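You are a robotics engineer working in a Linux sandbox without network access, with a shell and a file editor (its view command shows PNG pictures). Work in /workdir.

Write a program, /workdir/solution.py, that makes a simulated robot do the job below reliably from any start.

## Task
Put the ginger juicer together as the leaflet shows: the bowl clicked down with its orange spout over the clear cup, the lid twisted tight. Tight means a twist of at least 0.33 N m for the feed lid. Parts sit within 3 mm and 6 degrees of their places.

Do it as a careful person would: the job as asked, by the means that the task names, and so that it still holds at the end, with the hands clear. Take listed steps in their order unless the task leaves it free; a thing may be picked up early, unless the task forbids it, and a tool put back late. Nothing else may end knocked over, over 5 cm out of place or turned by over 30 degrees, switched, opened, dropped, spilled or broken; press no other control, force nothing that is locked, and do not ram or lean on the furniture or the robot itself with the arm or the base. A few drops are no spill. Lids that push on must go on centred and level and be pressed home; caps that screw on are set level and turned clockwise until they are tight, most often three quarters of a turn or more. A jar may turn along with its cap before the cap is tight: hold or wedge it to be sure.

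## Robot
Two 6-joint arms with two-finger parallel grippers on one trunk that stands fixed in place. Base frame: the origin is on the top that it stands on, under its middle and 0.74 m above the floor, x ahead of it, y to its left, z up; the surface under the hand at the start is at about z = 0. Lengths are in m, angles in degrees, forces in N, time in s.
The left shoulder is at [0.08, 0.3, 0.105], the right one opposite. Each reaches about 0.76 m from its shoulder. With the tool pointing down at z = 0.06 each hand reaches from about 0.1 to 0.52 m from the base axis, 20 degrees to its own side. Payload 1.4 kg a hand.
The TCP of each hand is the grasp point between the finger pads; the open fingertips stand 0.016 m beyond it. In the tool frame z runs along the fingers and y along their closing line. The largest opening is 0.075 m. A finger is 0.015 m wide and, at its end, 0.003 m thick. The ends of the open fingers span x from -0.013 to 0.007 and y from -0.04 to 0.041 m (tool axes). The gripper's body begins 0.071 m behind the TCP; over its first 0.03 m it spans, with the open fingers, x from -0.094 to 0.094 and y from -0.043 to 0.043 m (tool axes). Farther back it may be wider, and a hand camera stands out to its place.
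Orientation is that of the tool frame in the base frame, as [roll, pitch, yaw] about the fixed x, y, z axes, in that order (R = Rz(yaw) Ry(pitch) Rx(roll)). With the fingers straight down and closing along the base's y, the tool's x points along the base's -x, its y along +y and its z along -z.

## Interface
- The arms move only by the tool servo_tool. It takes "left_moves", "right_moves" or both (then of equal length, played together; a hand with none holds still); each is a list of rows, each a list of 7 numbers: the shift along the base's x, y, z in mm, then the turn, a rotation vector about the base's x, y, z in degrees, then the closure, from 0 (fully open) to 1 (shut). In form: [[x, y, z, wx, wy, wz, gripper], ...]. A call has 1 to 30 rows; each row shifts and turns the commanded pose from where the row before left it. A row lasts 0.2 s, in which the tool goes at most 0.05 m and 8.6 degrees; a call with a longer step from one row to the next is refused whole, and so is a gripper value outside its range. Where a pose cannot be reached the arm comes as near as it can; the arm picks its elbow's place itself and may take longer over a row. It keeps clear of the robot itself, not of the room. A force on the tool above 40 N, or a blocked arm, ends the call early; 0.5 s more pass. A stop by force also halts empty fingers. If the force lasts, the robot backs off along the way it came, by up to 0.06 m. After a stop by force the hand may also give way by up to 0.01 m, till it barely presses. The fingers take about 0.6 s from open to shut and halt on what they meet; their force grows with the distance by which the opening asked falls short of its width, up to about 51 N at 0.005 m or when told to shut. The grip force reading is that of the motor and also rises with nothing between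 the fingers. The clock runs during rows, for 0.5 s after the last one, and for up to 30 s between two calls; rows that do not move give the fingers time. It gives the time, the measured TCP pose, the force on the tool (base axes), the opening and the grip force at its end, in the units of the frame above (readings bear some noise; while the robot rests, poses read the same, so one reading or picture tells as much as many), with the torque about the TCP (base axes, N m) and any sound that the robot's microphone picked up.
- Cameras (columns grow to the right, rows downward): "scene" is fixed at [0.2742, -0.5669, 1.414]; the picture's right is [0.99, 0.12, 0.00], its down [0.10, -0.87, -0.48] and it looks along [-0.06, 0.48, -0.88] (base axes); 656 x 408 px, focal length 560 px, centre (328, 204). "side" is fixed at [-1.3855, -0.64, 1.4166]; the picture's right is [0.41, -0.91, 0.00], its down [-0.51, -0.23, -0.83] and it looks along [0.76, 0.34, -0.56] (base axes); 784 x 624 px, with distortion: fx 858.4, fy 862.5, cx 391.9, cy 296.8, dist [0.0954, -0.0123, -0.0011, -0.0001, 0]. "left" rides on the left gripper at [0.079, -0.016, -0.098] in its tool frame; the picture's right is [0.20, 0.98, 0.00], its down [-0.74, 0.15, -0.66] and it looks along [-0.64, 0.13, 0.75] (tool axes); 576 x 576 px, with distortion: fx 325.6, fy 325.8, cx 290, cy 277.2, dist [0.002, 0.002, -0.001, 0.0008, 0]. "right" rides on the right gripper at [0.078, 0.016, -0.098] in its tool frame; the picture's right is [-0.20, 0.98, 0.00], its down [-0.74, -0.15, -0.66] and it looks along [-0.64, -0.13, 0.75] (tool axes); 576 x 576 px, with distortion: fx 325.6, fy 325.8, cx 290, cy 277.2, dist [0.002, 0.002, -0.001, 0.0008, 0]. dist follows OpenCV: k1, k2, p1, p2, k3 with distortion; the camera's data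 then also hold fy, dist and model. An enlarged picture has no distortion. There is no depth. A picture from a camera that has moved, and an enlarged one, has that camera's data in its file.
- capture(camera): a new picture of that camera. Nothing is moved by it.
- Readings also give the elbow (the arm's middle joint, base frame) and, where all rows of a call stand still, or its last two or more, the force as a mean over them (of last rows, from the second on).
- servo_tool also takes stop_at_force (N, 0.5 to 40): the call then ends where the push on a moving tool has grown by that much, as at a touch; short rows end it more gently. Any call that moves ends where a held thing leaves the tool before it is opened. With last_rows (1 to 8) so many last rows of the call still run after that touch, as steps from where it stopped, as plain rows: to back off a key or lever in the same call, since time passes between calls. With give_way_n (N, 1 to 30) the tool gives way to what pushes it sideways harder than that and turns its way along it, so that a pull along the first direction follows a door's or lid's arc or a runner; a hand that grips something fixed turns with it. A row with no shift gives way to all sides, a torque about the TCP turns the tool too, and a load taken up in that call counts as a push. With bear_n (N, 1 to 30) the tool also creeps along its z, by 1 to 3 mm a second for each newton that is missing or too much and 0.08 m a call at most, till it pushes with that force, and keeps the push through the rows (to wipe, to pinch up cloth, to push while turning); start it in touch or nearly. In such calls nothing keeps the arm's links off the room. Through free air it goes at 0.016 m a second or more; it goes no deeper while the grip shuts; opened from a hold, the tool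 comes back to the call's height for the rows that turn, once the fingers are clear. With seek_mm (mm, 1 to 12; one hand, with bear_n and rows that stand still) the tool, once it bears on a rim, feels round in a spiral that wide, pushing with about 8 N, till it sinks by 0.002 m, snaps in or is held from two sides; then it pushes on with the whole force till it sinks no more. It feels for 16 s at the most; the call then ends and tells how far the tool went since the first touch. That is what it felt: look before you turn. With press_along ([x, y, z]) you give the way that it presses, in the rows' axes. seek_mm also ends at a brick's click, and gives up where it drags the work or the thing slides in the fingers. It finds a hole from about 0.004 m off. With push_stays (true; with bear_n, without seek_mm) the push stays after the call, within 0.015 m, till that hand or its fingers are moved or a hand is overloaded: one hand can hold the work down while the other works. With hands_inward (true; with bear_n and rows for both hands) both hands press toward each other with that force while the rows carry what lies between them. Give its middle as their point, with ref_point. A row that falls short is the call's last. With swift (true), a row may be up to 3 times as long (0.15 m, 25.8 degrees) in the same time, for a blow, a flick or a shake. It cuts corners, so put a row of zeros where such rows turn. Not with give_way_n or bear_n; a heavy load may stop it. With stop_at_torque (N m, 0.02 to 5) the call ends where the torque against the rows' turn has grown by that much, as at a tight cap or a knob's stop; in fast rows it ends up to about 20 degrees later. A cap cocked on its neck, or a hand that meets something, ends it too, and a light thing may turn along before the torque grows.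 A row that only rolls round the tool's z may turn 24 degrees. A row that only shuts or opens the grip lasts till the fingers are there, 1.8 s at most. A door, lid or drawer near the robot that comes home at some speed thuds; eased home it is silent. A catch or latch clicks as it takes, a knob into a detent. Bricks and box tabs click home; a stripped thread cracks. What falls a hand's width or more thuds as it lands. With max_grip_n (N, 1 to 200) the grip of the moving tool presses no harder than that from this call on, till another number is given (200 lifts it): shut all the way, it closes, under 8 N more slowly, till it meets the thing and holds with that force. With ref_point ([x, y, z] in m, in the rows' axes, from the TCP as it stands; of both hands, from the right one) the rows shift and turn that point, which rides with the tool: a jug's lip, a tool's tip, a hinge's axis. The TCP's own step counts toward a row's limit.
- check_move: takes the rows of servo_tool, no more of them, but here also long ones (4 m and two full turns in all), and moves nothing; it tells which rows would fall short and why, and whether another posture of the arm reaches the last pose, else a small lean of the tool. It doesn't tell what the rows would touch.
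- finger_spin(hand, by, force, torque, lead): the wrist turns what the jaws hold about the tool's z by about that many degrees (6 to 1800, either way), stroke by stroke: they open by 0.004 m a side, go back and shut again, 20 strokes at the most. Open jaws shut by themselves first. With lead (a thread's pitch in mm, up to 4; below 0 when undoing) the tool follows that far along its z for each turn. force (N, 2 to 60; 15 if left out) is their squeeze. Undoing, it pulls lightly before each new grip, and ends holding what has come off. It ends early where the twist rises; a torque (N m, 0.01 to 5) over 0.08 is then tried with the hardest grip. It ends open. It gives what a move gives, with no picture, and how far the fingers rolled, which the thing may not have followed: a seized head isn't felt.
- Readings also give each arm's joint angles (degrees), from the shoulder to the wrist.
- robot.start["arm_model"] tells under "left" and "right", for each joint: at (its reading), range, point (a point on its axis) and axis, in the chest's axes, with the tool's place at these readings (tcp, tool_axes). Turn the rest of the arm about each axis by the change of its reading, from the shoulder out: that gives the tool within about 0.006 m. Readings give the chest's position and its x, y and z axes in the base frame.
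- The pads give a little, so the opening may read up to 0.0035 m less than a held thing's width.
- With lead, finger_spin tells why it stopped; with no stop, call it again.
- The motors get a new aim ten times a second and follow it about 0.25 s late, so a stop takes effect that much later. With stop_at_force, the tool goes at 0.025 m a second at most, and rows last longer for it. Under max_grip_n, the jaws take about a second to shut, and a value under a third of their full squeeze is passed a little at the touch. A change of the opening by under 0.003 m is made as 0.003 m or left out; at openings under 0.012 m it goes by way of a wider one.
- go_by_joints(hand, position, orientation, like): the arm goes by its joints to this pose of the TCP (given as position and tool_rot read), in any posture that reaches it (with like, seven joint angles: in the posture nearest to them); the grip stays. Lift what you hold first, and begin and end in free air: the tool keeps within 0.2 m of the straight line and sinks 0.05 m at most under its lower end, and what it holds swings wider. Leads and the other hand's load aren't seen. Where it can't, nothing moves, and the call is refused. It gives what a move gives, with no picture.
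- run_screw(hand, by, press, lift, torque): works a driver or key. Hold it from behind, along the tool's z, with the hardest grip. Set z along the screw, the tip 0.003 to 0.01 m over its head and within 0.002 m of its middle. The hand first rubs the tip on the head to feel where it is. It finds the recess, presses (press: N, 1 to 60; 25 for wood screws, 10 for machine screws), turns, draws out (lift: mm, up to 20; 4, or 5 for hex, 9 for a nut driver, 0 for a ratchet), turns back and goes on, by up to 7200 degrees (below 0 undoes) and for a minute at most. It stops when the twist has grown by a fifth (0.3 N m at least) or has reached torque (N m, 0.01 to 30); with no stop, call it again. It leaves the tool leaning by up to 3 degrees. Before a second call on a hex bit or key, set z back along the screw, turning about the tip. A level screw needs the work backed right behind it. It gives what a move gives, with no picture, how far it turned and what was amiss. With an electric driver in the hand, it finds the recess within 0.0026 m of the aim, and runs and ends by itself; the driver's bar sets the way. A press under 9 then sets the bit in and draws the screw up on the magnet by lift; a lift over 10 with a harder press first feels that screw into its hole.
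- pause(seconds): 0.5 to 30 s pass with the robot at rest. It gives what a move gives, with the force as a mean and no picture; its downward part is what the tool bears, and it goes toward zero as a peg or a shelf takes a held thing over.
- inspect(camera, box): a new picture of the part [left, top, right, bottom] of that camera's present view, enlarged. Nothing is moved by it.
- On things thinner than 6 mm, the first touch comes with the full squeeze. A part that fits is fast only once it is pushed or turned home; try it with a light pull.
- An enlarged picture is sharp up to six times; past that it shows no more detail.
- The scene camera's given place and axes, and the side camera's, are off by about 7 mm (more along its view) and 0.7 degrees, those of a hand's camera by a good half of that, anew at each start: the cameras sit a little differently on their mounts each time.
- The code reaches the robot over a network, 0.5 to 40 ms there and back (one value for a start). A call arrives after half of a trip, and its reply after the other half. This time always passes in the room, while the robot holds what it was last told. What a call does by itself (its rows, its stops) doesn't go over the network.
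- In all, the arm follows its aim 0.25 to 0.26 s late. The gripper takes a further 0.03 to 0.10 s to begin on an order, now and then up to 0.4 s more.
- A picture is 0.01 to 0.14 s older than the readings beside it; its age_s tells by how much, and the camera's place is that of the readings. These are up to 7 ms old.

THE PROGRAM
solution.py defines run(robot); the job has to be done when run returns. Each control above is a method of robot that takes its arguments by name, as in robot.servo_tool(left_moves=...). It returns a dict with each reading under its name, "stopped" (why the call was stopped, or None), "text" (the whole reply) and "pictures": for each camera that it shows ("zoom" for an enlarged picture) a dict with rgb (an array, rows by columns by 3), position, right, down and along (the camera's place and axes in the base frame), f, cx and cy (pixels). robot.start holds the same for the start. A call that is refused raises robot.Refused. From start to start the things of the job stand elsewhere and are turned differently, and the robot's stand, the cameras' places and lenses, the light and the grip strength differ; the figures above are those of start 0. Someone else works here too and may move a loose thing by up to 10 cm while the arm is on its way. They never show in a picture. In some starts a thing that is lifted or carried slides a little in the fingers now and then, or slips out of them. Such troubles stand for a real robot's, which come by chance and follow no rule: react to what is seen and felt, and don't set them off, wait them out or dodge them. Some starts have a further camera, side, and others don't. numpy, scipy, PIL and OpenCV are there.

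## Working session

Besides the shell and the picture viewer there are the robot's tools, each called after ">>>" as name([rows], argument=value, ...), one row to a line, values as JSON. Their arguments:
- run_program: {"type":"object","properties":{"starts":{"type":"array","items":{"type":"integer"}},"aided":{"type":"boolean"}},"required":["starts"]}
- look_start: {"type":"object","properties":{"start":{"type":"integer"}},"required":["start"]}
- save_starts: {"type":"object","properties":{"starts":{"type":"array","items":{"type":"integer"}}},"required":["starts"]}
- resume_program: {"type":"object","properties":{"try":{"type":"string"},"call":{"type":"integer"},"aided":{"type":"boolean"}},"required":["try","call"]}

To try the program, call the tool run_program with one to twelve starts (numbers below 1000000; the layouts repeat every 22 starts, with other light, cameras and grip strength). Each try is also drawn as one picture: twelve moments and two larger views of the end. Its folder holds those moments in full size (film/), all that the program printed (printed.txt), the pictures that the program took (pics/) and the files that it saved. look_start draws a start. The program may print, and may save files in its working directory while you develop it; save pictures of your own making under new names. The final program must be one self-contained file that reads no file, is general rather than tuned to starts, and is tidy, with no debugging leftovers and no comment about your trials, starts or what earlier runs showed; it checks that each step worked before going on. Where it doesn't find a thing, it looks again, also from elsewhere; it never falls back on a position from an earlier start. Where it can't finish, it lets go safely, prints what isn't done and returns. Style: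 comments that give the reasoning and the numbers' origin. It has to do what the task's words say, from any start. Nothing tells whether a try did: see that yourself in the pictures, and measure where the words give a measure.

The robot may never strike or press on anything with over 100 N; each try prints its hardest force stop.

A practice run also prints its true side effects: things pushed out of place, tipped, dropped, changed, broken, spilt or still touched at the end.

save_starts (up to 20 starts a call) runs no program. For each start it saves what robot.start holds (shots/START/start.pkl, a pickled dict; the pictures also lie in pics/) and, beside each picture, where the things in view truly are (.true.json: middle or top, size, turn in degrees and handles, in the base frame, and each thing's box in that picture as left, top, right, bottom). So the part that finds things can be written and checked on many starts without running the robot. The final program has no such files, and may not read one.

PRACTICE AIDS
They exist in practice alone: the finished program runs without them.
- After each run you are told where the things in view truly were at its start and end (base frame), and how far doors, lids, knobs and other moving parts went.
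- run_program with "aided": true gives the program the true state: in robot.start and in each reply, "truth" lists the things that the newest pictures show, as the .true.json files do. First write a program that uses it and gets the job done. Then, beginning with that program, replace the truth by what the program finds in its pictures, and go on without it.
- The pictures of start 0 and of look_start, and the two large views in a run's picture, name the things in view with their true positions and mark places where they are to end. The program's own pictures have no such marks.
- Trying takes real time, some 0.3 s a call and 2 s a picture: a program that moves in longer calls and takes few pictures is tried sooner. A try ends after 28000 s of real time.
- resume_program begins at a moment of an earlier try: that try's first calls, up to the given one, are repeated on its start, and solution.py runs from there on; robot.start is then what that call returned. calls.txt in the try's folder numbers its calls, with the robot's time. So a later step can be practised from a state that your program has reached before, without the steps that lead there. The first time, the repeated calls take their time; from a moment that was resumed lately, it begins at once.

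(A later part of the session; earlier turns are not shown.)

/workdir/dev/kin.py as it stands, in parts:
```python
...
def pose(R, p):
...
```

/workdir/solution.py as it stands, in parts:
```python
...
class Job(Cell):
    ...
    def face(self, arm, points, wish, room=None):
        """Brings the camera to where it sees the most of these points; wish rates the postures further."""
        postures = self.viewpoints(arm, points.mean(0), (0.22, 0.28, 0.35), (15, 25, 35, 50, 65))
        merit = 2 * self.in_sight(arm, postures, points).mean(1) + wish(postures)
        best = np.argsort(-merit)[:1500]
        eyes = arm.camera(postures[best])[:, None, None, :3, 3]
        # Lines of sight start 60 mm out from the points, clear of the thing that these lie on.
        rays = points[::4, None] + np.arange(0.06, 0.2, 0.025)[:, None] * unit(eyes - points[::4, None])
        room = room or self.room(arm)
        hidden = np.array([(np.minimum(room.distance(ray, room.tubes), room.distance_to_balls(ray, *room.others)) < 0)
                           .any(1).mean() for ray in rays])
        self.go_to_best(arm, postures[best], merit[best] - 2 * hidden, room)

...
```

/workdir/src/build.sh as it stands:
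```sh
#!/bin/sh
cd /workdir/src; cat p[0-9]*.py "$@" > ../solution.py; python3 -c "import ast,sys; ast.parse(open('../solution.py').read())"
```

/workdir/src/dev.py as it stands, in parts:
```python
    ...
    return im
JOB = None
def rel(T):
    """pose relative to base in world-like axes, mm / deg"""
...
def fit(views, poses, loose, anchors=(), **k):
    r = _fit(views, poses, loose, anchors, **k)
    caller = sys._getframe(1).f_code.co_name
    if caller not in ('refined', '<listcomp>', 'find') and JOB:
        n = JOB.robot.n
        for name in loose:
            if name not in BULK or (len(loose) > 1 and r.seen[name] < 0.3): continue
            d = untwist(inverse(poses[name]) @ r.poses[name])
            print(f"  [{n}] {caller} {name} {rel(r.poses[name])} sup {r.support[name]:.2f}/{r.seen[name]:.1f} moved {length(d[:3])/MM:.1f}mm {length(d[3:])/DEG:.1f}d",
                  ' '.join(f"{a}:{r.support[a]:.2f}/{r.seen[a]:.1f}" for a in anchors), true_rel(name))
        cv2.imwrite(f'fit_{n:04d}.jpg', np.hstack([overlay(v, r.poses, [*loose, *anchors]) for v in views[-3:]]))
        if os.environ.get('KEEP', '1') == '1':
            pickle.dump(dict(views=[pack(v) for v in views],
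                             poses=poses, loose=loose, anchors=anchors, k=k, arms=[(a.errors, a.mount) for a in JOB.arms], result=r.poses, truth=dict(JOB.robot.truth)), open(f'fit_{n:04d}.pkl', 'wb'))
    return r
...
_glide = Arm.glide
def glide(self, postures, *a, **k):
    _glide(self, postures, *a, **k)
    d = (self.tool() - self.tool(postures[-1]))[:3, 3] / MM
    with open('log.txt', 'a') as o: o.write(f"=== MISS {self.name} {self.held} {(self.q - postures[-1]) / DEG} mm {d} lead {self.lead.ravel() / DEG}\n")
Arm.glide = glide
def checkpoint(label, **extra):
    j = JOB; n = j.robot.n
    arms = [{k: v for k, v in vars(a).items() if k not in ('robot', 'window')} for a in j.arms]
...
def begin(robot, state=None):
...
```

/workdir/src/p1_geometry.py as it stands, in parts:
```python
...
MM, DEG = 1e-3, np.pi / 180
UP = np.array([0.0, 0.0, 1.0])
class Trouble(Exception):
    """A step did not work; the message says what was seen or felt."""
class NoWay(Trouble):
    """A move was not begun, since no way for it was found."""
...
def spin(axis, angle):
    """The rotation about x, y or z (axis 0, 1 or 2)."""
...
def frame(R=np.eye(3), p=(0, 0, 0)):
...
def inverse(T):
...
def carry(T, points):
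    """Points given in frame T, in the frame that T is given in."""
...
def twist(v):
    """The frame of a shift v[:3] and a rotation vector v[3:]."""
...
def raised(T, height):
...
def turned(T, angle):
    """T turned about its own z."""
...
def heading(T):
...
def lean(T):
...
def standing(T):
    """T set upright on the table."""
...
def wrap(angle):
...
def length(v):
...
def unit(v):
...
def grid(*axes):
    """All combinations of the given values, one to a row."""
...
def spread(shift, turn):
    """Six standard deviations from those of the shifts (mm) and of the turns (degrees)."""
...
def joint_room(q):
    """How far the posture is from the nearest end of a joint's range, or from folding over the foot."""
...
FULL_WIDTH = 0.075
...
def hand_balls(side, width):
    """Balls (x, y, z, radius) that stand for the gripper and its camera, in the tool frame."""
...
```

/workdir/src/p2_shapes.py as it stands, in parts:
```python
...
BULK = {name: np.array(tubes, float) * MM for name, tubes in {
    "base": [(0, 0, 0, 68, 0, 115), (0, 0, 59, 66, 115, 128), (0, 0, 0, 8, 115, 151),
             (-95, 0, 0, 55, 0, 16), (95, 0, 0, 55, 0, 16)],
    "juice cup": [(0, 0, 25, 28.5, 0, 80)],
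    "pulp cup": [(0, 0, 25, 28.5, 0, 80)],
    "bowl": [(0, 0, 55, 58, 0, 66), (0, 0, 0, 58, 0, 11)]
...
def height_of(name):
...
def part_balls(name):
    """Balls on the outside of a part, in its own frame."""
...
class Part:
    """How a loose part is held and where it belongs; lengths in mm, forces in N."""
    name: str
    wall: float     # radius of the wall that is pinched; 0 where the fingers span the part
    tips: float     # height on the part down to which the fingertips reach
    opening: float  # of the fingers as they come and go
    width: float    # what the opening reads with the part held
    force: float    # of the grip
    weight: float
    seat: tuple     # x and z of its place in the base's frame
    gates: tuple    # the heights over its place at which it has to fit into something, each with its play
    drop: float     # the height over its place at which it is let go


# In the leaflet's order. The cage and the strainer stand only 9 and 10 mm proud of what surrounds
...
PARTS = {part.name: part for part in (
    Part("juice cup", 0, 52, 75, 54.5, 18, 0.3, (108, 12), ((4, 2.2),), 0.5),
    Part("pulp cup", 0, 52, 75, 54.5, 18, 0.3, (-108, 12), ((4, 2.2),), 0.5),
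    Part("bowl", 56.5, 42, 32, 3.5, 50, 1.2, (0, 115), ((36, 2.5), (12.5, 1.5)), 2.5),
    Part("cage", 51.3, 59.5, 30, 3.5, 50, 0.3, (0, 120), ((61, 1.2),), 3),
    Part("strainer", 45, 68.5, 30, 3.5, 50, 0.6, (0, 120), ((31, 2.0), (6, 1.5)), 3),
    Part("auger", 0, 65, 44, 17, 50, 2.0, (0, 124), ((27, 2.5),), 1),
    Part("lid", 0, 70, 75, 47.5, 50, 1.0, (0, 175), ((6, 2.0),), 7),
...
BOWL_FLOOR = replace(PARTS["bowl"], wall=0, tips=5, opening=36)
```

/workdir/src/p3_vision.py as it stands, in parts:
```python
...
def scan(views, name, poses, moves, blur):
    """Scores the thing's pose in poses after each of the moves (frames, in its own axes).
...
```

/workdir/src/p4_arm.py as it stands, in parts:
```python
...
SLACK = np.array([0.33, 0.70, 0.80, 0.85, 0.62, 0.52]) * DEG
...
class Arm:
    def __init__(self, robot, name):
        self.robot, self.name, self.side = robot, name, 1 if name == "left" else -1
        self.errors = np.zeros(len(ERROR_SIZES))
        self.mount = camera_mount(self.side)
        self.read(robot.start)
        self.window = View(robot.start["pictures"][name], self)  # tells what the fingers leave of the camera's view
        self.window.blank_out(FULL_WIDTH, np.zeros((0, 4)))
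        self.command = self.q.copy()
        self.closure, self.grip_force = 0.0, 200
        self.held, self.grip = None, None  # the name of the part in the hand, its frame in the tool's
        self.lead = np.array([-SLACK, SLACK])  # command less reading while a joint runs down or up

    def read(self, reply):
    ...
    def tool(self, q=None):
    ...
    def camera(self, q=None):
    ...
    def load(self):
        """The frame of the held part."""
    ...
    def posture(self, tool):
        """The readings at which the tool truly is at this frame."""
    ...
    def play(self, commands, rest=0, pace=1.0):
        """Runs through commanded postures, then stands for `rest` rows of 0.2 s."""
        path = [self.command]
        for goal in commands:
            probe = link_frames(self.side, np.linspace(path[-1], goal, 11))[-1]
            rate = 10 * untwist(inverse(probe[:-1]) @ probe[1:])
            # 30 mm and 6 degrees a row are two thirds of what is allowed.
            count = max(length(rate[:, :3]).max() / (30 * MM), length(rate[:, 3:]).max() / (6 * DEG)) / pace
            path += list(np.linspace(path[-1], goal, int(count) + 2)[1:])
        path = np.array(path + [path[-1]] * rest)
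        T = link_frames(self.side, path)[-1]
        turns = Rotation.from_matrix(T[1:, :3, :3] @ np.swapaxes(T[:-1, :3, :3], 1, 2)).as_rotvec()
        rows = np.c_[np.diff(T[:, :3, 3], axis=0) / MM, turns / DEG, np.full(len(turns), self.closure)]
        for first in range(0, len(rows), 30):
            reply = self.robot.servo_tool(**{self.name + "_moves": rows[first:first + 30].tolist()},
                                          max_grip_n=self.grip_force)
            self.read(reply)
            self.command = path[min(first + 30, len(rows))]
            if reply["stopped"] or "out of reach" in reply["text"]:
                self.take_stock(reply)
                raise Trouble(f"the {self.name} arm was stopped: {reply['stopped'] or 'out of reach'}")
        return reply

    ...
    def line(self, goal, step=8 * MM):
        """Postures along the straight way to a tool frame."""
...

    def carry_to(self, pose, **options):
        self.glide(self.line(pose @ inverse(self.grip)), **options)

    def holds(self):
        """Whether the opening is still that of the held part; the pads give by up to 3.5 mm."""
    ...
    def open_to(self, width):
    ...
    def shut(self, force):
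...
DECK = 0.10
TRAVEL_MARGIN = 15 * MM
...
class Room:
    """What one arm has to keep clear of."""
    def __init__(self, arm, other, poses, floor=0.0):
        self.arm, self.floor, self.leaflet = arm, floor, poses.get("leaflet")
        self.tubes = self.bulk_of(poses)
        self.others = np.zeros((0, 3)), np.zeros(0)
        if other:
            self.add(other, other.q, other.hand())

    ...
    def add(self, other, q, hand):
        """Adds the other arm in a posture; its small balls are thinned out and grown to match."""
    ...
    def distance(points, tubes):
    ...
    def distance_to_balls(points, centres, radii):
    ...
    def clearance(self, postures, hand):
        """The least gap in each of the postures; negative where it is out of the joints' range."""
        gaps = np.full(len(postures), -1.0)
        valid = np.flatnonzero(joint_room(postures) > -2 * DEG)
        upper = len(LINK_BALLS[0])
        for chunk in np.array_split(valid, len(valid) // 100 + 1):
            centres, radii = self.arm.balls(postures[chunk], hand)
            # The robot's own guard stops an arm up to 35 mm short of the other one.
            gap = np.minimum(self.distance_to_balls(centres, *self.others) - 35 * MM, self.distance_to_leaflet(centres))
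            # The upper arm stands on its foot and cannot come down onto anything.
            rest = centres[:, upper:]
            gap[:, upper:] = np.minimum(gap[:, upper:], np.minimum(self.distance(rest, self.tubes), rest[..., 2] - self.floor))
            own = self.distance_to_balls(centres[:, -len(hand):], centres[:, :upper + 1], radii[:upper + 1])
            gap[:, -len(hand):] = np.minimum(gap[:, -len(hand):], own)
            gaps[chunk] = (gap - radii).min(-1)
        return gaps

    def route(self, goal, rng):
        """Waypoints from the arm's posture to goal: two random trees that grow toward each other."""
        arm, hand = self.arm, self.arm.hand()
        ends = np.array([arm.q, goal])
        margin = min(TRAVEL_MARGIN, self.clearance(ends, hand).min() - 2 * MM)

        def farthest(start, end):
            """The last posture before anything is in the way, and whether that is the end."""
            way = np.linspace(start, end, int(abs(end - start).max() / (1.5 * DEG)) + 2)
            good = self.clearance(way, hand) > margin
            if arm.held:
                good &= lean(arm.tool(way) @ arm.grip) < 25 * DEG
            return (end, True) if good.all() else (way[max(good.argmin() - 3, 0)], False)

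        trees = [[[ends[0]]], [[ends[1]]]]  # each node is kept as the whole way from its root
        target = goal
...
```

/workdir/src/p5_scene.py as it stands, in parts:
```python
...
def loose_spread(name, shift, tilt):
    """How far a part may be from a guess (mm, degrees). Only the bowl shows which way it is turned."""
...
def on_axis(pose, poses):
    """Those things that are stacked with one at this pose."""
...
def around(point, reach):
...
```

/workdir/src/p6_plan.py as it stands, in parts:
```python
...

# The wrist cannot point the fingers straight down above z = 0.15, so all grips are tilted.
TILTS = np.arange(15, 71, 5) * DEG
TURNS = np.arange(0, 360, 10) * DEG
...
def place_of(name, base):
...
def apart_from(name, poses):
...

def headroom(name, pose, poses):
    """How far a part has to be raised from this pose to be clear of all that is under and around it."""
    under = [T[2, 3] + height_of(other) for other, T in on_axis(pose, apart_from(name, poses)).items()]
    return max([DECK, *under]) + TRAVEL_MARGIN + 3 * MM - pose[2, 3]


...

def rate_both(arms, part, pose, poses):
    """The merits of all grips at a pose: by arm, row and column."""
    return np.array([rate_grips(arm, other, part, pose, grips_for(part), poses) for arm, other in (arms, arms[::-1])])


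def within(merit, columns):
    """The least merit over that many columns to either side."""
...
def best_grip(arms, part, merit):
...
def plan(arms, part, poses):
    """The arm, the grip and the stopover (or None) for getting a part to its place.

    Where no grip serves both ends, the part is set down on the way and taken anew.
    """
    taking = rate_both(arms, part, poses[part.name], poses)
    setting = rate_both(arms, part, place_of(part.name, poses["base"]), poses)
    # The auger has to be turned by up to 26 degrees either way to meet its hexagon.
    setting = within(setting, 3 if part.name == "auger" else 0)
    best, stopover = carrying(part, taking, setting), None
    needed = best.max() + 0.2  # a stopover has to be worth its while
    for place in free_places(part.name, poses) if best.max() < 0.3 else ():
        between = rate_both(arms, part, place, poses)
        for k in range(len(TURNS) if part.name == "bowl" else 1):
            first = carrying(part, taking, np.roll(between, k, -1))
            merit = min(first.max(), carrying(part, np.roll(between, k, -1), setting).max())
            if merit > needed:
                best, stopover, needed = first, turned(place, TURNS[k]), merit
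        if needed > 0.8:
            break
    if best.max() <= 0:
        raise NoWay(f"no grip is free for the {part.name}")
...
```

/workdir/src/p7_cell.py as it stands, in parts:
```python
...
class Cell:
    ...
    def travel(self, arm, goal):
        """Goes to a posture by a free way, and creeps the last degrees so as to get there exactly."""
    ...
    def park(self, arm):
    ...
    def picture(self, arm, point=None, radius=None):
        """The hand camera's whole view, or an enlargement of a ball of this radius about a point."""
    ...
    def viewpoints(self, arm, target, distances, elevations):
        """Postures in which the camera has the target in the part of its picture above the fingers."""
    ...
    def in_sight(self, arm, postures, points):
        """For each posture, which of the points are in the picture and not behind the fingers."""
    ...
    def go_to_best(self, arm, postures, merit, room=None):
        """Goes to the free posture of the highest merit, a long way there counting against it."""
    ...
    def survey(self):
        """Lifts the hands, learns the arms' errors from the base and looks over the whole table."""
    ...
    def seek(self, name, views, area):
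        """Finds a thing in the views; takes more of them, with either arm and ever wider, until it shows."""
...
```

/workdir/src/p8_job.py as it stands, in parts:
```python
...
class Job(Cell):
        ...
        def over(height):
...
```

```bash
cd /workdir/src; python3 - <<'E'
import re
def sub(path, a, b):
    s=open(path).read(); assert s.count(a)==1,(path,a,s.count(a)); open(path,'w').write(s.replace(a,b))
# deck with pits
sub('p4_arm.py','''        self.others = np.zeros((0, 3)), np.zeros(0)
''','''        self.pits = np.zeros((0, 2))  # places around which the floor is lowered to the table
        self.others = np.zeros((0, 3)), np.zeros(0)
''')
sub('p4_arm.py','''            gap[:, upper:] = np.minimum(gap[:, upper:], np.minimum(self.distance(rest, self.tubes), rest[..., 2] - self.floor))
''','''            in_pit = (length(rest[..., None, :2] - self.pits) < 0.13).any(-1)
            height = rest[..., 2] - np.where(in_pit, 0, self.floor)
            gap[:, upper:] = np.minimum(gap[:, upper:], np.minimum(self.distance(rest, self.tubes), height))
''')
sub('p4_arm.py','''        ends = np.array([arm.q, goal])
''','''        ends = np.array([arm.q, goal])
        # An end under the floor lies at a spot that has just been looked at.
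        low = carry(arm.tool(ends), hand[:, :3])[..., 2].min(1) < self.floor + TRAVEL_MARGIN
        self.pits = arm.tool(ends)[low, :2, 3]
''')
sub('p4_arm.py','''        self.lead = np.array([-SLACK, SLACK])''','''        self.heard = ""
        self.lead = np.array([-SLACK, SLACK])''')
sub('p4_arm.py','''            self.read(reply)
            self.command = path[''','''            self.read(reply)
            self.heard += "".join(line for line in reply["text"].splitlines() if line.startswith("heard"))
            self.command = path[''')
sub('p4_arm.py','''    def carry_to(self''','''    def over(self, tool, height):
        """The posture straight over a tool frame: at this height, or as near to it as the joints allow."""
        postures = self.posture(raised(tool, np.linspace(1, 0, 21) * height))
        return postures[np.minimum(joint_room(postures), 3 * DEG).argmax()]

    def carry_to(self''')
sub('p6_plan.py','''# The wrist cannot point the fingers straight down above z = 0.15, so all grips are tilted.
TILTS = np.arange(15, 71, 5) * DEG''','''# The wrist cannot point the fingers straight down above z = 0.15, so nearly all grips are tilted.
TILTS = np.arange(0, 71, 5) * DEG''')
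s=open('p6_plan.py').read()
a=s.index('def headroom'); b=s.index('def rate_both')
s=s[:a]+'''def headroom(part, pose, poses):
    """How far the hand has to rise from this pose, with the part or without, to be clear of all under it."""
    under = [T[2, 3] + height_of(name) for name, T in on_axis(pose, apart_from(part.name, poses)).items()]
    return max(max([DECK, *under]) - pose[2, 3], height_of(part.name) - part.tips * MM) + TRAVEL_MARGIN + 3 * MM


def rate_grips(arm, other, part, pose, grips, poses):
    """From 0 to 1: how freely the arm can hold the part at this pose and lift it. Below 0 it cannot."""
    poses = {**poses, part.name: pose}
    shape, tools = grips.shape[:-2], (pose @ inverse(grips)).reshape(-1, 4, 4)
    heights = np.array([0, 0.4, 1]) * headroom(part, pose, poses)
    postures = arm.posture(raised(tools[:, None], heights))
    merit = np.minimum(joint_room(postures) / (20 * DEG) - 0.1, 1.0)
    # On the table the first part of the way up will do at a pinch; from there a free way is sought.
    least = np.array([-1, -1, 0.2 if pose[2, 3] < 5 * MM else -1])
    hand = hand_balls(arm.side, part.opening * MM)
    # By their design the fingertips fit between the part and what it sits in.
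    apart = {thing: T for thing, T in poses.items() if thing not in on_axis(pose, poses)}
    for things, balls in ((apart, hand), (poses, hand[hand[:, 2] < -20 * MM])):
        good = np.flatnonzero(np.maximum(merit, least).min(1) > 0)
        gaps = Room(arm, other, things).clearance(postures[good].reshape(-1, 6), balls).reshape(-1, len(heights))
        merit[good] = np.minimum(merit[good], (gaps - 5 * MM) / (15 * MM))
    return np.maximum(merit, least).min(1).reshape(shape)


'''+s[b:]
open('p6_plan.py','w').write(s)
sub('dev.py','''    _glide(self, postures, *a, **k)
''','''    reply = _glide(self, postures, *a, **k)
''')
sub('dev.py','''lead {self.lead.ravel() / DEG}\\n")
''','''lead {self.lead.ravel() / DEG}\\n")
    return reply
''')
E
./build.sh; python3 t12.py
```

```text
 0 juic r60 +0.82 pulp l35 +0.78 bowl l25 +0.70 PRESS 0.25 20 cage l40 +0.62 stra l40 +0.90 auge l50 +0.80 lid r55 +1.00 TWIST [np.float64(1.0), np.float64(0.4), np.float64(-0.74)] push l55 +0.94 3.4
 1 juic r40 +0.86 pulp l45 +0.95 bowl l30 +0.56->[0.44  0.205] bowl l30 +0.56 PRESS 0.25 20 cage l40 +0.82 stra l50 +0.57 auge r45 +1.00 lid r45 +1.00 TWIST [np.float64(1.0), np.float64(0.47), np.float64(-0.55)] push r55 +1.00 4.5
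 2 juic r40 +0.80 pulp l35 +0.52 bowl l25 +0.70 PRESS 0.25 20 cage l35 +0.55 stra l40 +0.90 auge l50 +0.73 lid r55 +1.00 TWIST [np.float64(1.0), np.float64(0.4), np.float64(-0.74)] push r65 +0.83 3.4
 3 juic r30 +0.72 pulp l40 +0.86 bowl l25 +0.70 PRESS 0.25 20 cage l40 +0.87 stra l40 +0.90 auge r50 +1.00 lid r50 +1.00 TWIST [np.float64(1.0), np.float64(0.48), np.float64(-0.26)] push r60 +1.00 3.5
 4 juic l20 +0.20->[0.18  0.005] juic r50 +1.00 pulp l40 +0.82 bowl l25 +0.70 PRESS 0.25 20 cage l40 +0.90 stra l40 +0.90 auge l50 +0.60 lid l50 +1.00 TWIST [np.float64(1.0), np.float64(0.4), np.float64(-0.74)] push r65 +0.83 6.6
 5 juic r40 +0.86 pulp l50 +1.00 bowl l30 +0.56 PRESS 0.25 20 cage r40 +0.98 stra l55 +0.39 auge l50 +1.00 lid r45 +1.00 TWIST [np.float64(1.0), np.float64(0.47), np.float64(-0.55)] push r55 +1.00 3.6
 6 juic r50 +0.96 pulp l35 +0.78 bowl l25 +0.70 PRESS 0.25 20 cage l40 +0.93 stra l40 +0.90 auge l55 +0.47 lid l50 +1.00 TWIST [np.float64(1.0), np.float64(0.4), np.float64(-0.74)] push l60 +1.00 3.5
 7 juic r50 +0.94 pulp l55 +0.99 bowl l25 +0.70->[0.44  0.385] bowl l30 +0.56 PRESS 0.25 20 cage l40 +0.98 stra l40 +0.90 auge r50 +1.00 lid r50 +1.00 TWIST [np.float64(1.0), np.float64(0.48), np.float64(-0.26)] push l55 +1.00 4.6
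 8 juic r30 +0.72 pulp l45 +0.95 bowl l30 +0.56 PRESS 0.25 20 cage l40 +0.88 stra r40 +0.59 auge r45 +1.00 lid r45 +1.00 TWIST [np.float64(1.0), np.float64(0.47), np.float64(-0.55)] push r55 +1.00 3.6
 9 juic r45 +0.95 pulp l35 +0.78 bowl l25 +0.70 PRESS 0.25 20 cage l40 +0.98 stra l40 +0.90 auge l45 +0.60 lid l50 +1.00 TWIST [np.float64(1.0), np.float64(0.4), np.float64(-0.74)] push l60 +1.00 3.6
10 juic r30 +0.72 pulp r30 +0.72->[0.14  0.125] pulp l30 +0.67 bowl l25 +0.70 PRESS 0.25 20 cage l40 +0.98 stra l40 +0.90 auge r50 +1.00 lid r50 +1.00 TWIST [np.float64(1.0), np.float64(0.48), np.float64(-0.26)] push l55 +1.00 4.2
11 juic r50 +1.00 pulp l35 +0.78 bowl l25 +0.70 PRESS 0.25 20 cage l40 +0.76 stra l45 +0.74 auge r50 +1.00 lid r50 +1.00 TWIST [np.float64(1.0), np.float64(0.48), np.float64(-0.26)] push l55 +1.00 3.4
12 juic r30 +0.57 pulp l50 +1.00 bowl l25 +0.70 PRESS 0.25 20 cage l40 +0.61 stra l40 +0.90 auge l45 +1.00 lid r55 +1.00 TWIST [np.float64(1.0), np.float64(0.4), np.float64(-0.74)] push r65 +0.83 3.7
13 juic r55 +0.95 pulp l40 +0.56 bowl l40 +0.24 PRESS 0.25 20 cage r40 +0.98 stra r35 +0.27 auge r45 +1.00 lid r45 +1.00 TWIST [np.float64(1.0), np.float64(0.47), np.float64(-0.55)] push r55 +1.00 3.7
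14 juic r50 +1.00 pulp l35 +0.78 bowl l25 +0.70 PRESS 0.25 20 cage l40 +0.89 stra l45 +0.74 auge r50 +1.00 lid r50 +1.00 TWIST [np.float64(1.0), np.float64(0.48), np.float64(-0.26)] push r60 +1.00 3.7
15 juic r35 +0.78 pulp l45 +0.75 bowl l30 +0.56 PRESS 0.25 20 cage l40 +0.98 stra l50 +0.50 auge r45 +1.00 lid r45 +1.00 TWIST [np.float64(1.0), np.float64(0.47), np.float64(-0.55)] push r55 +1.00 3.9
16 juic r55 +1.00 pulp l50 +1.00 bowl l30 +0.56 PRESS 0.25 20 cage r45 +0.81 stra r45 +0.72 auge r45 +1.00 lid r45 +1.00 TWIST [np.float64(1.0), np.float64(0.47), np.float64(-0.55)] push r55 +1.00 3.5
17 juic l0 +0.20->[0.18  0.205] juic r50 +1.00 pulp l35 +0.68 bowl l25 +0.66->[0.44  0.485] bowl l25 +0.55 PRESS 0.25 20 cage l40 +0.79 stra l40 +0.90 auge l45 +0.69 lid r55 +1.00 TWIST [np.float64(1.0), np.float64(0.4), np.float64(-0.74)] push r65 +0.51 9.4
18 juic r40 +0.20 pulp l45 +0.92 bowl l25 +0.70 PRESS 0.25 20 cage l40 +0.71 stra l40 +0.90 auge l45 +0.86 lid r55 +1.00 TWIST [np.float64(1.0), np.float64(0.4), np.float64(-0.74)] push l60 +1.00 8.0
19 juic r30 +0.58 pulp l45 +0.95 bowl l30 +0.56 PRESS 0.25 20 cage r40 +0.98 stra r40 +0.80 auge r45 +1.00 lid r45 +1.00 TWIST [np.float64(1.0), np.float64(0.47), np.float64(-0.55)] push r55 +1.00 4.0
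```

```bash
cd /workdir/src; cat > p8_job.py <<'E'


# ---------------------------------------------------------------------------------------------
# Taking and setting down
# ---------------------------------------------------------------------------------------------

# How a part may have slid between the pads: in their plane, and turning about their closing line.
SLIDES = twist(grid(np.arange(-12, 13, 3) * MM, [0], np.arange(-6, 19, 3) * MM, [0], np.arange(-24, 25, 3) * DEG, [0]))
LEAST_SUPPORT = 0.2  # with less of its outline borne out, a part is not where it is thought to be


class Handling(Cell):
    def __init__(self, robot):
        super().__init__(robot)
        self.mounted = []

    def on_table(self):
        return [name for name in PARTS if name in self.poses and name not in self.mounted]

    def settle(self):
        """A picture is up to 0.14 s older than its readings, so the arms must be at rest for it."""
        reply = self.robot.pause(seconds=0.5)
        for arm in self.arms:
            arm.read(reply)

    def face(self, arm, points, wish, room=None):
        """Brings the camera to where it sees the most of these points; wish rates the postures further."""
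        if arm.closure:
            arm.open_to(FULL_WIDTH)
        postures = self.viewpoints(arm, points.mean(0), (0.22, 0.28, 0.35), (15, 25, 35, 50, 65))
        merit = 2 * self.in_sight(arm, postures, points).mean(1) + wish(postures)
        best = np.argsort(-merit)[:1500]
        eyes = arm.camera(postures[best])[:, None, None, :3, 3]
        # Lines of sight start 60 mm out from the points, clear of the thing that these lie on.
        rays = points[::4, None] + np.arange(0.06, 0.2, 0.025)[:, None] * unit(eyes - points[::4, None])
        room = room or self.room(arm)
        hidden = np.array([(np.minimum(room.distance(ray, room.tubes), room.distance_to_balls(ray, *room.others)) < 0)
                           .any(1).mean() for ray in rays])
        self.go_to_best(arm, postures[best], merit[best] - 2 * hidden, room)

    def look_again(self, arm, name, near):
        """Whether the part and its neighbours still stand where they did. Seeks those that do not."""
        self.face(arm, carry(self.poses[name], part_balls(name)[:, :3]),
                  lambda postures: -length(postures - near) / (200 * DEG))
        self.settle()
        view = self.picture(arm)
        result = fit([view], self.poses, {other: loose_spread(other, 4, 0.3) for other in self.on_table()},
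                     reach=6 * MM, camera_spread=spread(2, 0.4))
        gone = [other for other in self.on_table() if result.support[other] < LEAST_SUPPORT
                and (other == name or result.seen[other] > 0.6)]
        before = {other: self.poses.pop(other) for other in gone}
        for other, pose in before.items():
            self.seek(other, [view], around(pose[:3, 3], 0.14))
        if name not in gone:
            self.poses[name] = standing(result.poses[name])
        return all(length((self.poses[other] - pose)[:3, 3]) < 8 * MM for other, pose in before.items())

    def post_observer(self, arm, part, target, tools):
        """Brings the other camera beside the target, clear of the arm's way down to these tool frames."""
        observer = self.other(arm)
        room = self.room(observer, without=[part.name])
        for posture in arm.posture(tools):
            room.add(arm, posture, arm.hand())
        mouth = raised(target, part.gates[0][0] * MM)
        ring = BULK[part.name][:, 3].max() * spin(2, TURNS[::3])[:, :, 0]
        points = np.vstack([carry(mouth, ring + z * UP) for z in (-0.04, 0, 0.04)])
        own = unit((arm.camera() - target)[:2, 3])

        def wish(postures):
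            # Best is close by, a little from above, and square to the other camera's line of sight.
            way = (observer.camera(postures) - mouth)[:, :3, 3]
            return -0.5 * abs(unit(way[:, :2]) @ own) - abs(unit(way)[:, 2] - 0.35) - 2 * length(way)

        self.face(observer, points, wish, room)

    def measure(self, views, name, guesses):
        """Fits a part from each guess and keeps the best. With two cameras, the juicer serves as the gauge."""
        gauges = [other for other in ("base", "bowl", "cage", "lid") if other != name and other in ("base", *self.mounted)]
        options = dict(anchors=gauges) if len(views) > 1 else dict(camera_spread=spread(0, 0))
        fits = [fit(views, {**self.poses, name: guess}, {name: loose_spread(name, 3, 2)}, **options) for guess in guesses]
        best = max(fits, key=lambda result: result.support[name])
        return best.poses[name], best.support[name]

    def pictures(self, arm, focus=None):
        """The arm's own view and, given a point, the other camera's enlarged view of that."""
        self.settle()
        return [self.picture(arm)] + ([] if focus is None else [self.picture(self.other(arm), focus, 0.11)])

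    def watch(self, arm, focus=None):
        """Measures where the held part is, and so how it sits in the hand."""
        name, views = arm.held, self.pictures(arm, focus)
        if not arm.holds():
            raise Trouble(f"the {name} has slipped from the fingers")
        moves = inverse(arm.grip) @ np.vstack([np.eye(4)[None], SLIDES]) @ arm.grip
        scores = scan(views[:1], name, {name: arm.load()}, moves, 2 * MM)
        guesses = [arm.load()] + [arm.load() @ moves[scores.argmax()]] * int(scores.max() > 1.15 * scores[0])
        pose, support = self.measure(views, name, guesses)
        if support < LEAST_SUPPORT:
            raise Trouble(f"the {name} is not to be made out in the hand")
        self.poses[name], arm.grip = pose, inverse(arm.tool()) @ pose

    def reach(self, arm, part, grip, short=0.0):
        """Brings the open fingers down round a part, or so much short of that; returns where the part is."""
        tool = self.poses[part.name] @ inverse(grip)
        arm.open_to(part.opening * MM)
        self.travel(arm, arm.over(tool, headroom(part, self.poses[part.name], self.poses)))
        # With the fingertips 12 mm over the part, the camera gives its place in the hand's own terms.
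        arm.glide(arm.line(raised(tool, height_of(part.name) - (part.tips - 12) * MM)))
        pose, support = self.measure(self.pictures(arm), part.name, [self.poses[part.name]])
        if support < LEAST_SUPPORT:
            raise Trouble(f"the {part.name} is no longer where it was")
        goal = raised(pose @ inverse(grip), short)
        arm.glide(arm.line(goal))
        if (arm.tool() - goal)[2, 3] > 6 * MM:
            raise Trouble(f"the fingers came down on the {part.name}")
        return pose

    def grasp(self, arm, part, pose):
        arm.held, arm.grip = part.name, inverse(arm.tool()) @ pose
        arm.shut(part.force)
        if not arm.holds():
            raise Trouble(f"the fingers missed the {part.name}: they are {arm.width / MM:.0f} mm apart")

    def release(self, arm):
        """Takes the strain off the joints first, or the hand would spring aside with the part."""
        arm.glide([arm.q], learn=False)
        name, arm.held = arm.held, None
        arm.open_to(PARTS[name].opening * MM)

    def withdraw(self, arm):
        """Rises straight up until the hand is clear, or as far as the joints allow."""
        postures = arm.line(arm.tool(arm.over(arm.tool(), 0.16)), step=5 * MM)
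        gaps = self.room(arm).clearance(np.vstack([arm.q, postures]), arm.hand())
        count = np.minimum(gaps, TRAVEL_MARGIN + 2 * MM).argmax()
        if count:
            arm.glide(postures[:count], learn=False)

    def take(self, arm, part, grip):
        """Picks a part off the table. False if it, or a neighbour, turned out to be elsewhere."""
        lift = headroom(part, self.poses[part.name], self.poses)
        if not self.look_again(arm, part.name, arm.over(self.poses[part.name] @ inverse(grip), lift)):
            return False
        self.grasp(arm, part, self.reach(arm, part, grip))
        arm.glide(arm.line(arm.tool(arm.over(arm.tool(), lift))))
        self.watch(arm)
        return True

    def bring(self, arm, part, target):
        """Carries the held part over the target; returns that, turned as suits the arm if the part is round."""
        turns = TURNS[:1] if part.name == "bowl" else TURNS
        merit = rate_grips(arm, self.other(arm), part, target, turned(arm.grip, -turns), self.poses)
        merit = within(merit, part.swing)
        if merit.max() < -0.1:
            raise NoWay(f"the {part.name} cannot be set down as it lies in the hand")
        target = turned(target, turns[(2 * merit + within(merit, 1)).argmax()])
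        self.travel(arm, arm.over(target @ inverse(arm.grip), headroom(part, target, self.poses)))
        return target

    def put_down(self, arm, part, place):
        place = self.bring(arm, part, place)
        self.watch(arm)
        arm.carry_to(raised(place, 15 * MM))
        # Far from the base the table's height is known to 2 mm; the soft joints take up the rest.
        arm.carry_to(raised(place, -1 * MM), learn=False)
        self.poses[part.name] = standing(arm.load())
        self.release(arm)
        self.withdraw(arm)
E
cat > p9_job.py <<'E'


# ---------------------------------------------------------------------------------------------
# The job
# ---------------------------------------------------------------------------------------------

def offset(pose, target):
    """How far a pose is off the target: across its axis, in height, and in lean."""
    way = (pose - target)[:3, 3]
    return length(way[:2]), way[2], lean(pose)


class Job(Handling):
    def pass_gate(self, arm, part, target, focus, gate, play):
        """Lowers the held part through a tight spot at this height over its place, measuring on the way."""
        def down_to(height, **options):
            arm.carry_to(raised(target, height), **options)

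        # The joints' friction is learnt over the first stages, so the last ones end within a millimetre.
        stages = [stage for stage in (36, 18, 10, 3.5) if gate + stage * MM < offset(arm.load(), target)[1] - 2 * MM]
        for attempt in range(6):
            for stage in stages:
                down_to(gate + stage * MM)
                self.watch(arm, focus)
            stages = (16, 10, 3.5)
            across, _, tilt = offset(arm.load(), target)
            if (across < play * (0.6 + 0.1 * attempt) and tilt < 2 * DEG) or attempt == 5:
                depth = max(gate - 6 * MM, part.drop * MM)
                if depth < gate:
                    down_to(depth, learn=False)
                if offset(arm.load(), target)[1] < max(gate - 2 * MM, depth + 3 * MM) or depth >= gate:
                    return
        raise Trouble(f"the {part.name} does not go in")

    def meet_hexagon(self, arm, target):
        """Turns the auger on the shaft's end until it sinks; returns the target turned to match."""
        for angle in np.array([0, 7, 14, 21, 28, -7, -14, -21, -28]) * DEG:
            arm.carry_to(raised(turned(target, angle), 21 * MM), push=4, learn=False)
            if offset(arm.load(), target)[1] < 17.5 * MM:
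                return turned(target, angle + 4 * DEG * np.sign(angle))
        raise Trouble("the auger does not find the shaft's hexagon")

    def sits(self, arm, part, target, focus):
        """Whether the part that has just been let go lies in its place."""
        pose, support = self.measure(self.pictures(arm, focus), part.name, [target, self.poses[part.name]])
        across, height, tilt = offset(pose, target)
        self.poses[part.name] = pose
        print('SITS', part.name, across / MM, height / MM, tilt / DEG, support)
        # A part that rests on a rim or a thread leans by 3 degrees or more, or lies 4 mm or more too high.
        return support > LEAST_SUPPORT and across < 4.5 * MM and abs(height) < 3.5 * MM and tilt < 2.2 * DEG

    def set_in(self, arm, part):
        """Takes the held part to its place and lets it go there."""
        target = self.bring(arm, part, place_of(part.name, self.poses["base"]))
        top = headroom(part, target, self.poses)
        focus = raised(target, (part.gates[0][0] + 25) * MM)[:3, 3]
        self.post_observer(arm, part, target, raised(target, np.array([0, 0.5]) * top) @ inverse(arm.grip))
        for _ in range(3):
            self.watch(arm, focus)
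            for gate, play in part.gates:
                self.pass_gate(arm, part, target, focus, gate * MM, play * MM)
            if part.name == "auger":
                target = self.meet_hexagon(arm, target)
            arm.carry_to(raised(target, part.drop * MM), learn=False)
            self.poses[part.name] = arm.load()
            self.release(arm)
            if self.sits(arm, part, target, focus):
                self.poses[part.name] = target
                self.mounted.append(part.name)
                return self.withdraw(arm)
            self.grasp(arm, part, self.poses[part.name])
            arm.carry_to(raised(target, min(top, (part.gates[0][0] + 25) * MM)), learn=False)
        raise Trouble(f"the {part.name} does not come to sit in its place")

    def mount(self, part):
        for _ in range(4):
            for arm in self.arms:
                self.park(arm)
            arm, grip, stopover = plan(self.arms, part, self.poses)
            print('PLAN', part.name, arm.name, round(180 - lean(grip) / DEG), None if stopover is None else stopover[:2, 3])
            if not self.take(arm, part, grip):
                continue
            if stopover is None:
                return self.set_in(arm, part)
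            self.put_down(arm, part, stopover)
        raise Trouble(f"the {part.name} does not stay where it is seen")

    def click_bowl(self):
        """Pushes the bowl down until its catch is heard. That takes about 20 N, or 30 N as commanded."""
        if any("snap" in arm.heard for arm in self.arms):
            return
        for arm in self.arms:
            self.park(arm)
        arm, grip = best_grip(self.arms, BOWL_FLOOR, rate_both(self.arms, BOWL_FLOOR, self.poses["bowl"], self.poses))
        pose = self.reach(arm, BOWL_FLOOR, grip, short=5 * MM)
        tool = pose @ inverse(grip)
        for push in (15, 24, 32, 40, 48):
            arm.glide(arm.line(tool), push=push, learn=False)
            print('PUSH', push, arm.force, arm.heard)
            if "snap" in arm.heard:
                break
        arm.glide(arm.line(raised(tool, 10 * MM)), learn=False)
        self.withdraw(arm)
        if "snap" not in arm.heard:
            raise Trouble("the bowl does not click")

    def tighten_lid(self):
        """Turns the lid clockwise, stroke by stroke, until the twist has grown well beyond what is asked."""
        lid = PARTS["lid"]
        for arm in self.arms:
            self.park(arm)
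        # A stroke of 80 degrees is 4 columns to either side of its middle.
        arm, grip = best_grip(self.arms, lid, within(rate_both(self.arms, lid, self.poses["lid"], self.poses), 4))
        grip = turned(grip, -40 * DEG)
        start = self.reach(arm, lid, grip)
        total, free = 0.0, []
        for _ in range(5):
            self.grasp(arm, lid, start)
            held = arm.load()
            angle = 0.0
            while angle < 80 * DEG:
                angle += 8 * DEG if total + angle < 55 * DEG else 3 * DEG
                # The thread's pitch is 14 mm, and the lid has to be free to follow it.
                sunk = frame(p=(0, 0, (arm.load() - held)[2, 3]))
                arm.carry_to(sunk @ turned(held, -angle), push=3, learn=False)
                twisting = arm.moment[2] + np.cross((arm.tool() - held)[:3, 3], arm.force)[2]
                print(f'TWIST {(total + angle) / DEG:.0f} read {wrap(heading(held) - heading(arm.load())) / DEG:.0f} z {(arm.load() - held)[2, 3] / MM:.1f} M {twisting:.2f}', arm.force)
                if total + angle < 50 * DEG:
                    free.append(twisting)
                elif twisting > np.median(free) + 0.55:
                    self.release(arm)
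                    self.poses["lid"] = raised(self.poses["lid"], -3.5 * MM)
                    return self.withdraw(arm)
            total += angle
            self.release(arm)
            arm.glide(arm.posture(turned(start, -np.linspace(angle, 0, 20)[1:]) @ inverse(grip)))
        raise Trouble("the lid does not come tight")

    def work(self):
        self.survey()
        for part in PARTS.values():
            self.mount(part)
            if part.name == "bowl":
                self.click_bowl()
            if part.name == "lid":
                self.tighten_lid()
        for arm in self.arms:
            self.park(arm)


def run(robot):
    Job(robot).work()
E
python3 - <<'E'
def sub(path, a, b):
    s=open(path).read(); assert s.count(a)==1,(path,a,s.count(a)); open(path,'w').write(s.replace(a,b))
sub('p2_shapes.py','''    drop: float     # the height over its place at which it is let go
''','''    drop: float     # the height over its place at which it is let go
    swing: int = 0  # by how many times 10 degrees it may have to be turned either way to go in
''')
sub('p2_shapes.py','''((27, 2.5),), 1),''','''((27, 2.5),), 1, swing=3),''')
sub('p6_plan.py','''    # The auger has to be turned by up to 26 degrees either way to meet its hexagon.
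    setting = within(setting, 3 if part.name == "auger" else 0)
''','''    setting = within(setting, part.swing)
''')
sub('dev.py',"caller = sys._getframe(1).f_code.co_name\n    if caller not in ('refined', '<listcomp>', 'find') and JOB:","callers = [sys._getframe(i).f_code.co_name for i in (1, 2, 3)]; caller = next(c for c in callers if c not in ('<listcomp>', 'measure'))\n    if caller not in ('refined', 'find', 'seek') and JOB:")
sub('dev.py',"os.environ.get('KEEP', '1') == '1'","KEEP")
sub('dev.py',"JOB = None\n","JOB = None; KEEP = True\n")
E
cat > x3.py <<'E'
def wrapcp(name):
    f = getattr(Job, name)
    def g(self, *a):
        r = f(self, *a); checkpoint(name + ' ' + ' '.join(x.name for x in a)); return r
    setattr(Job, name, g)
for _n in ('survey', 'mount', 'click_bowl', 'tighten_lid'): wrapcp(_n)
def run(robot):
    job, extra = begin(robot)
    job.work()
E
./build.sh dev.py x3.py; python3 --version; df -h /workdir | tail -1
```

```text
Python 3.13.15
/dev/vda        252G  3.1G   79G   4% /
```

>>> run_program(starts=[25], aided=true)

```text
start 25: the program crashed; ended at 738 s after 448 calls; force stops 0; side effects: sj wiper is still touched; sj sieve is still touched; picture: runs/030_start25/film.png
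truly, at the start (base frame, m): pulp cup middle [0.102, -0.172, 0.04], turned -23.0 degrees; juice cup middle [0.161, 0.034, 0.04], turned -139.0 degrees; wiper cage middle [0.253, 0.343, 0.035], turned 155.0 degrees; cone strainer middle [0.27, -0.205, 0.04], turned -90.0 degrees; juicer auger middle [0.464, -0.098, 0.041], turned -85.0 degrees; juicer pusher middle [0.155, 0.16, 0.042], turned -96.0 degrees; juicer bowl middle [0.418, 0.3, 0.033], turned -82.0 degrees; feed lid middle [0.419, -0.233, 0.05], turned -67.0 degrees; drip pan middle [0.281, -0.496, 0.015], turned -65.0 degrees; cross bar middle [0.44, -0.52, 0.012], turned -87.0 degrees; juicer base middle [0.33, 0.045, 0.076], turned -90.0 degrees; juicer leaflet middle [0.619, 0.045, 0.133], turned -90.0 degrees; honey press frame middle [0.33, -0.705, 0.08], turned -90.0 degrees
truly, at the end (base frame, m): pulp cup middle [0.33, 0.152, 0.052], turned 8.0 degrees; juice cup middle [0.329, -0.064, 0.052], turned -150.0 degrees; wiper cage middle [0.329, 0.044, 0.155], turned 64.0 degrees; cone strainer middle [0.332, 0.044, 0.167], turned -71.0 degrees; juicer auger middle [0.464, -0.098, 0.041], turned -85.0 degrees; juicer pusher middle [0.155, 0.16, 0.042], turned -96.0 degrees; juicer bowl middle [0.33, 0.046, 0.148], turned -90.0 degrees; feed lid middle [0.419, -0.233, 0.05], turned -67.0 degrees; juicer base middle [0.33, 0.045, 0.076], turned -90.0 degrees; juicer leaflet middle [0.619, 0.045, 0.133], turned -90.0 degrees
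p 0.54/1.6 moved 1.0mm 0.0d base:0.61/0.5 bowl:0.42/1.6 cage:0.48/1.7 | true[414] (0,-1,143..224) tilt 1 yaw 19
  [418] watch strainer (0.4,-0.5,137.1) lean(-0.0,0.0) yaw 110.2 sup 0.50/1.6 moved 1.0mm 0.1d base:0.59/0.5 bowl:0.41/1.6 cage:0.49/1.6 | true[418] (0,-1,137..217) tilt 0 yaw 19
  [422] watch strainer (-1.5,-1.8,129.0) lean(0.0,0.5) yaw 109.8 sup 0.42/1.6 moved 0.5mm 0.3d base:0.58/0.5 bowl:0.42/1.6 cage:0.48/1.7 | true[422] (-2,-1,129..209) tilt 0 yaw 19
  [426] watch strainer (-0.4,1.4,142.1) lean(0.4,-0.4) yaw 110.2 sup 0.53/1.6 moved 1.2mm 0.3d base:0.61/0.5 bowl:0.44/1.6 cage:0.46/1.6 | true[426] (0,1,142..223) tilt 0 yaw 19
  [430] watch strainer (-1.7,0.6,135.6) lean(0.3,0.1) yaw 109.5 sup 0.50/1.6 moved 3.0mm 0.1d base:0.59/0.5 bowl:0.42/1.6 cage:0.48/1.7 | true[430] (-2,0,135..216) tilt 0 yaw 19
  [434] watch strainer (0.7,0.8,128.8) lean(-0.1,-0.1) yaw 110.1 sup 0.46/1.6 moved 0.4mm 0.1d base:0.58/0.5 bowl:0.42/1.6 cage:0.49/1.6 | true[434] (0,0,129..209) tilt 0 yaw 19
  [439] watch strainer (0.6,2.0,143.0) lean(-0.3,-0.3) yaw 110.3 sup 0.53/1.6 moved 1.2mm 0.1d base:0.62/0.5 bowl:0.44/1.6 cage:0.45/1.6 | true[439] (0,2,143..223) tilt 0 yaw 19
  [443] watch strainer (1.0,-0.3,135.0) lean(-0.1,0.0) yaw 109.9 sup 0.49/1.6 moved 1.2mm 0.1d base:0.59/0.5 bowl:0.42/1.6 cage:0.49/1.6 | true[443] (0,0,135..215) tilt 0 yaw 19
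  [447] watch strainer (0.5,-0.2,130.0) lean(-0.2,0.1) yaw 110.0 sup 0.48/1.6 moved 0.5mm 0.2d base:0.59/0.5 bowl:0.44/1.6 cage:0.47/1.6 | true[447] (0,0,130..210) tilt 0 yaw 19
Traceback (most recent call last):
  File "solution.py", line 1794, in run
    job.work()
    ~~~~~~~~^^
  File "solution.py", line 1678, in work
    self.mount(part)
    ~~~~~~~~~~^^^^^^
  File "solution.py", line 1789, in g
    r = f(self, *a); checkpoint(name + ' ' + ' '.join(x.name for x in a)); return r
  File "solution.py", line 1620, in mount
    return self.set_in(arm, part)
           ~~~~~~~~~~~^^^^^^^^^^^
  File "solution.py", line 1597, in set_in
    self.pass_gate(arm, part, target, focus, gate * MM, play * MM)
    ~~~~~~~~~~~~~~^^^^^^^^^^^^^^^^^^^^^^^^^^^^^^^^^^^^^^^^^^^^^^^^
  File "solution.py", line 1569, in pass_gate
    raise Trouble(f"the {part.name} does not go in")
<run_path>.Trouble: the strainer does not go in
```

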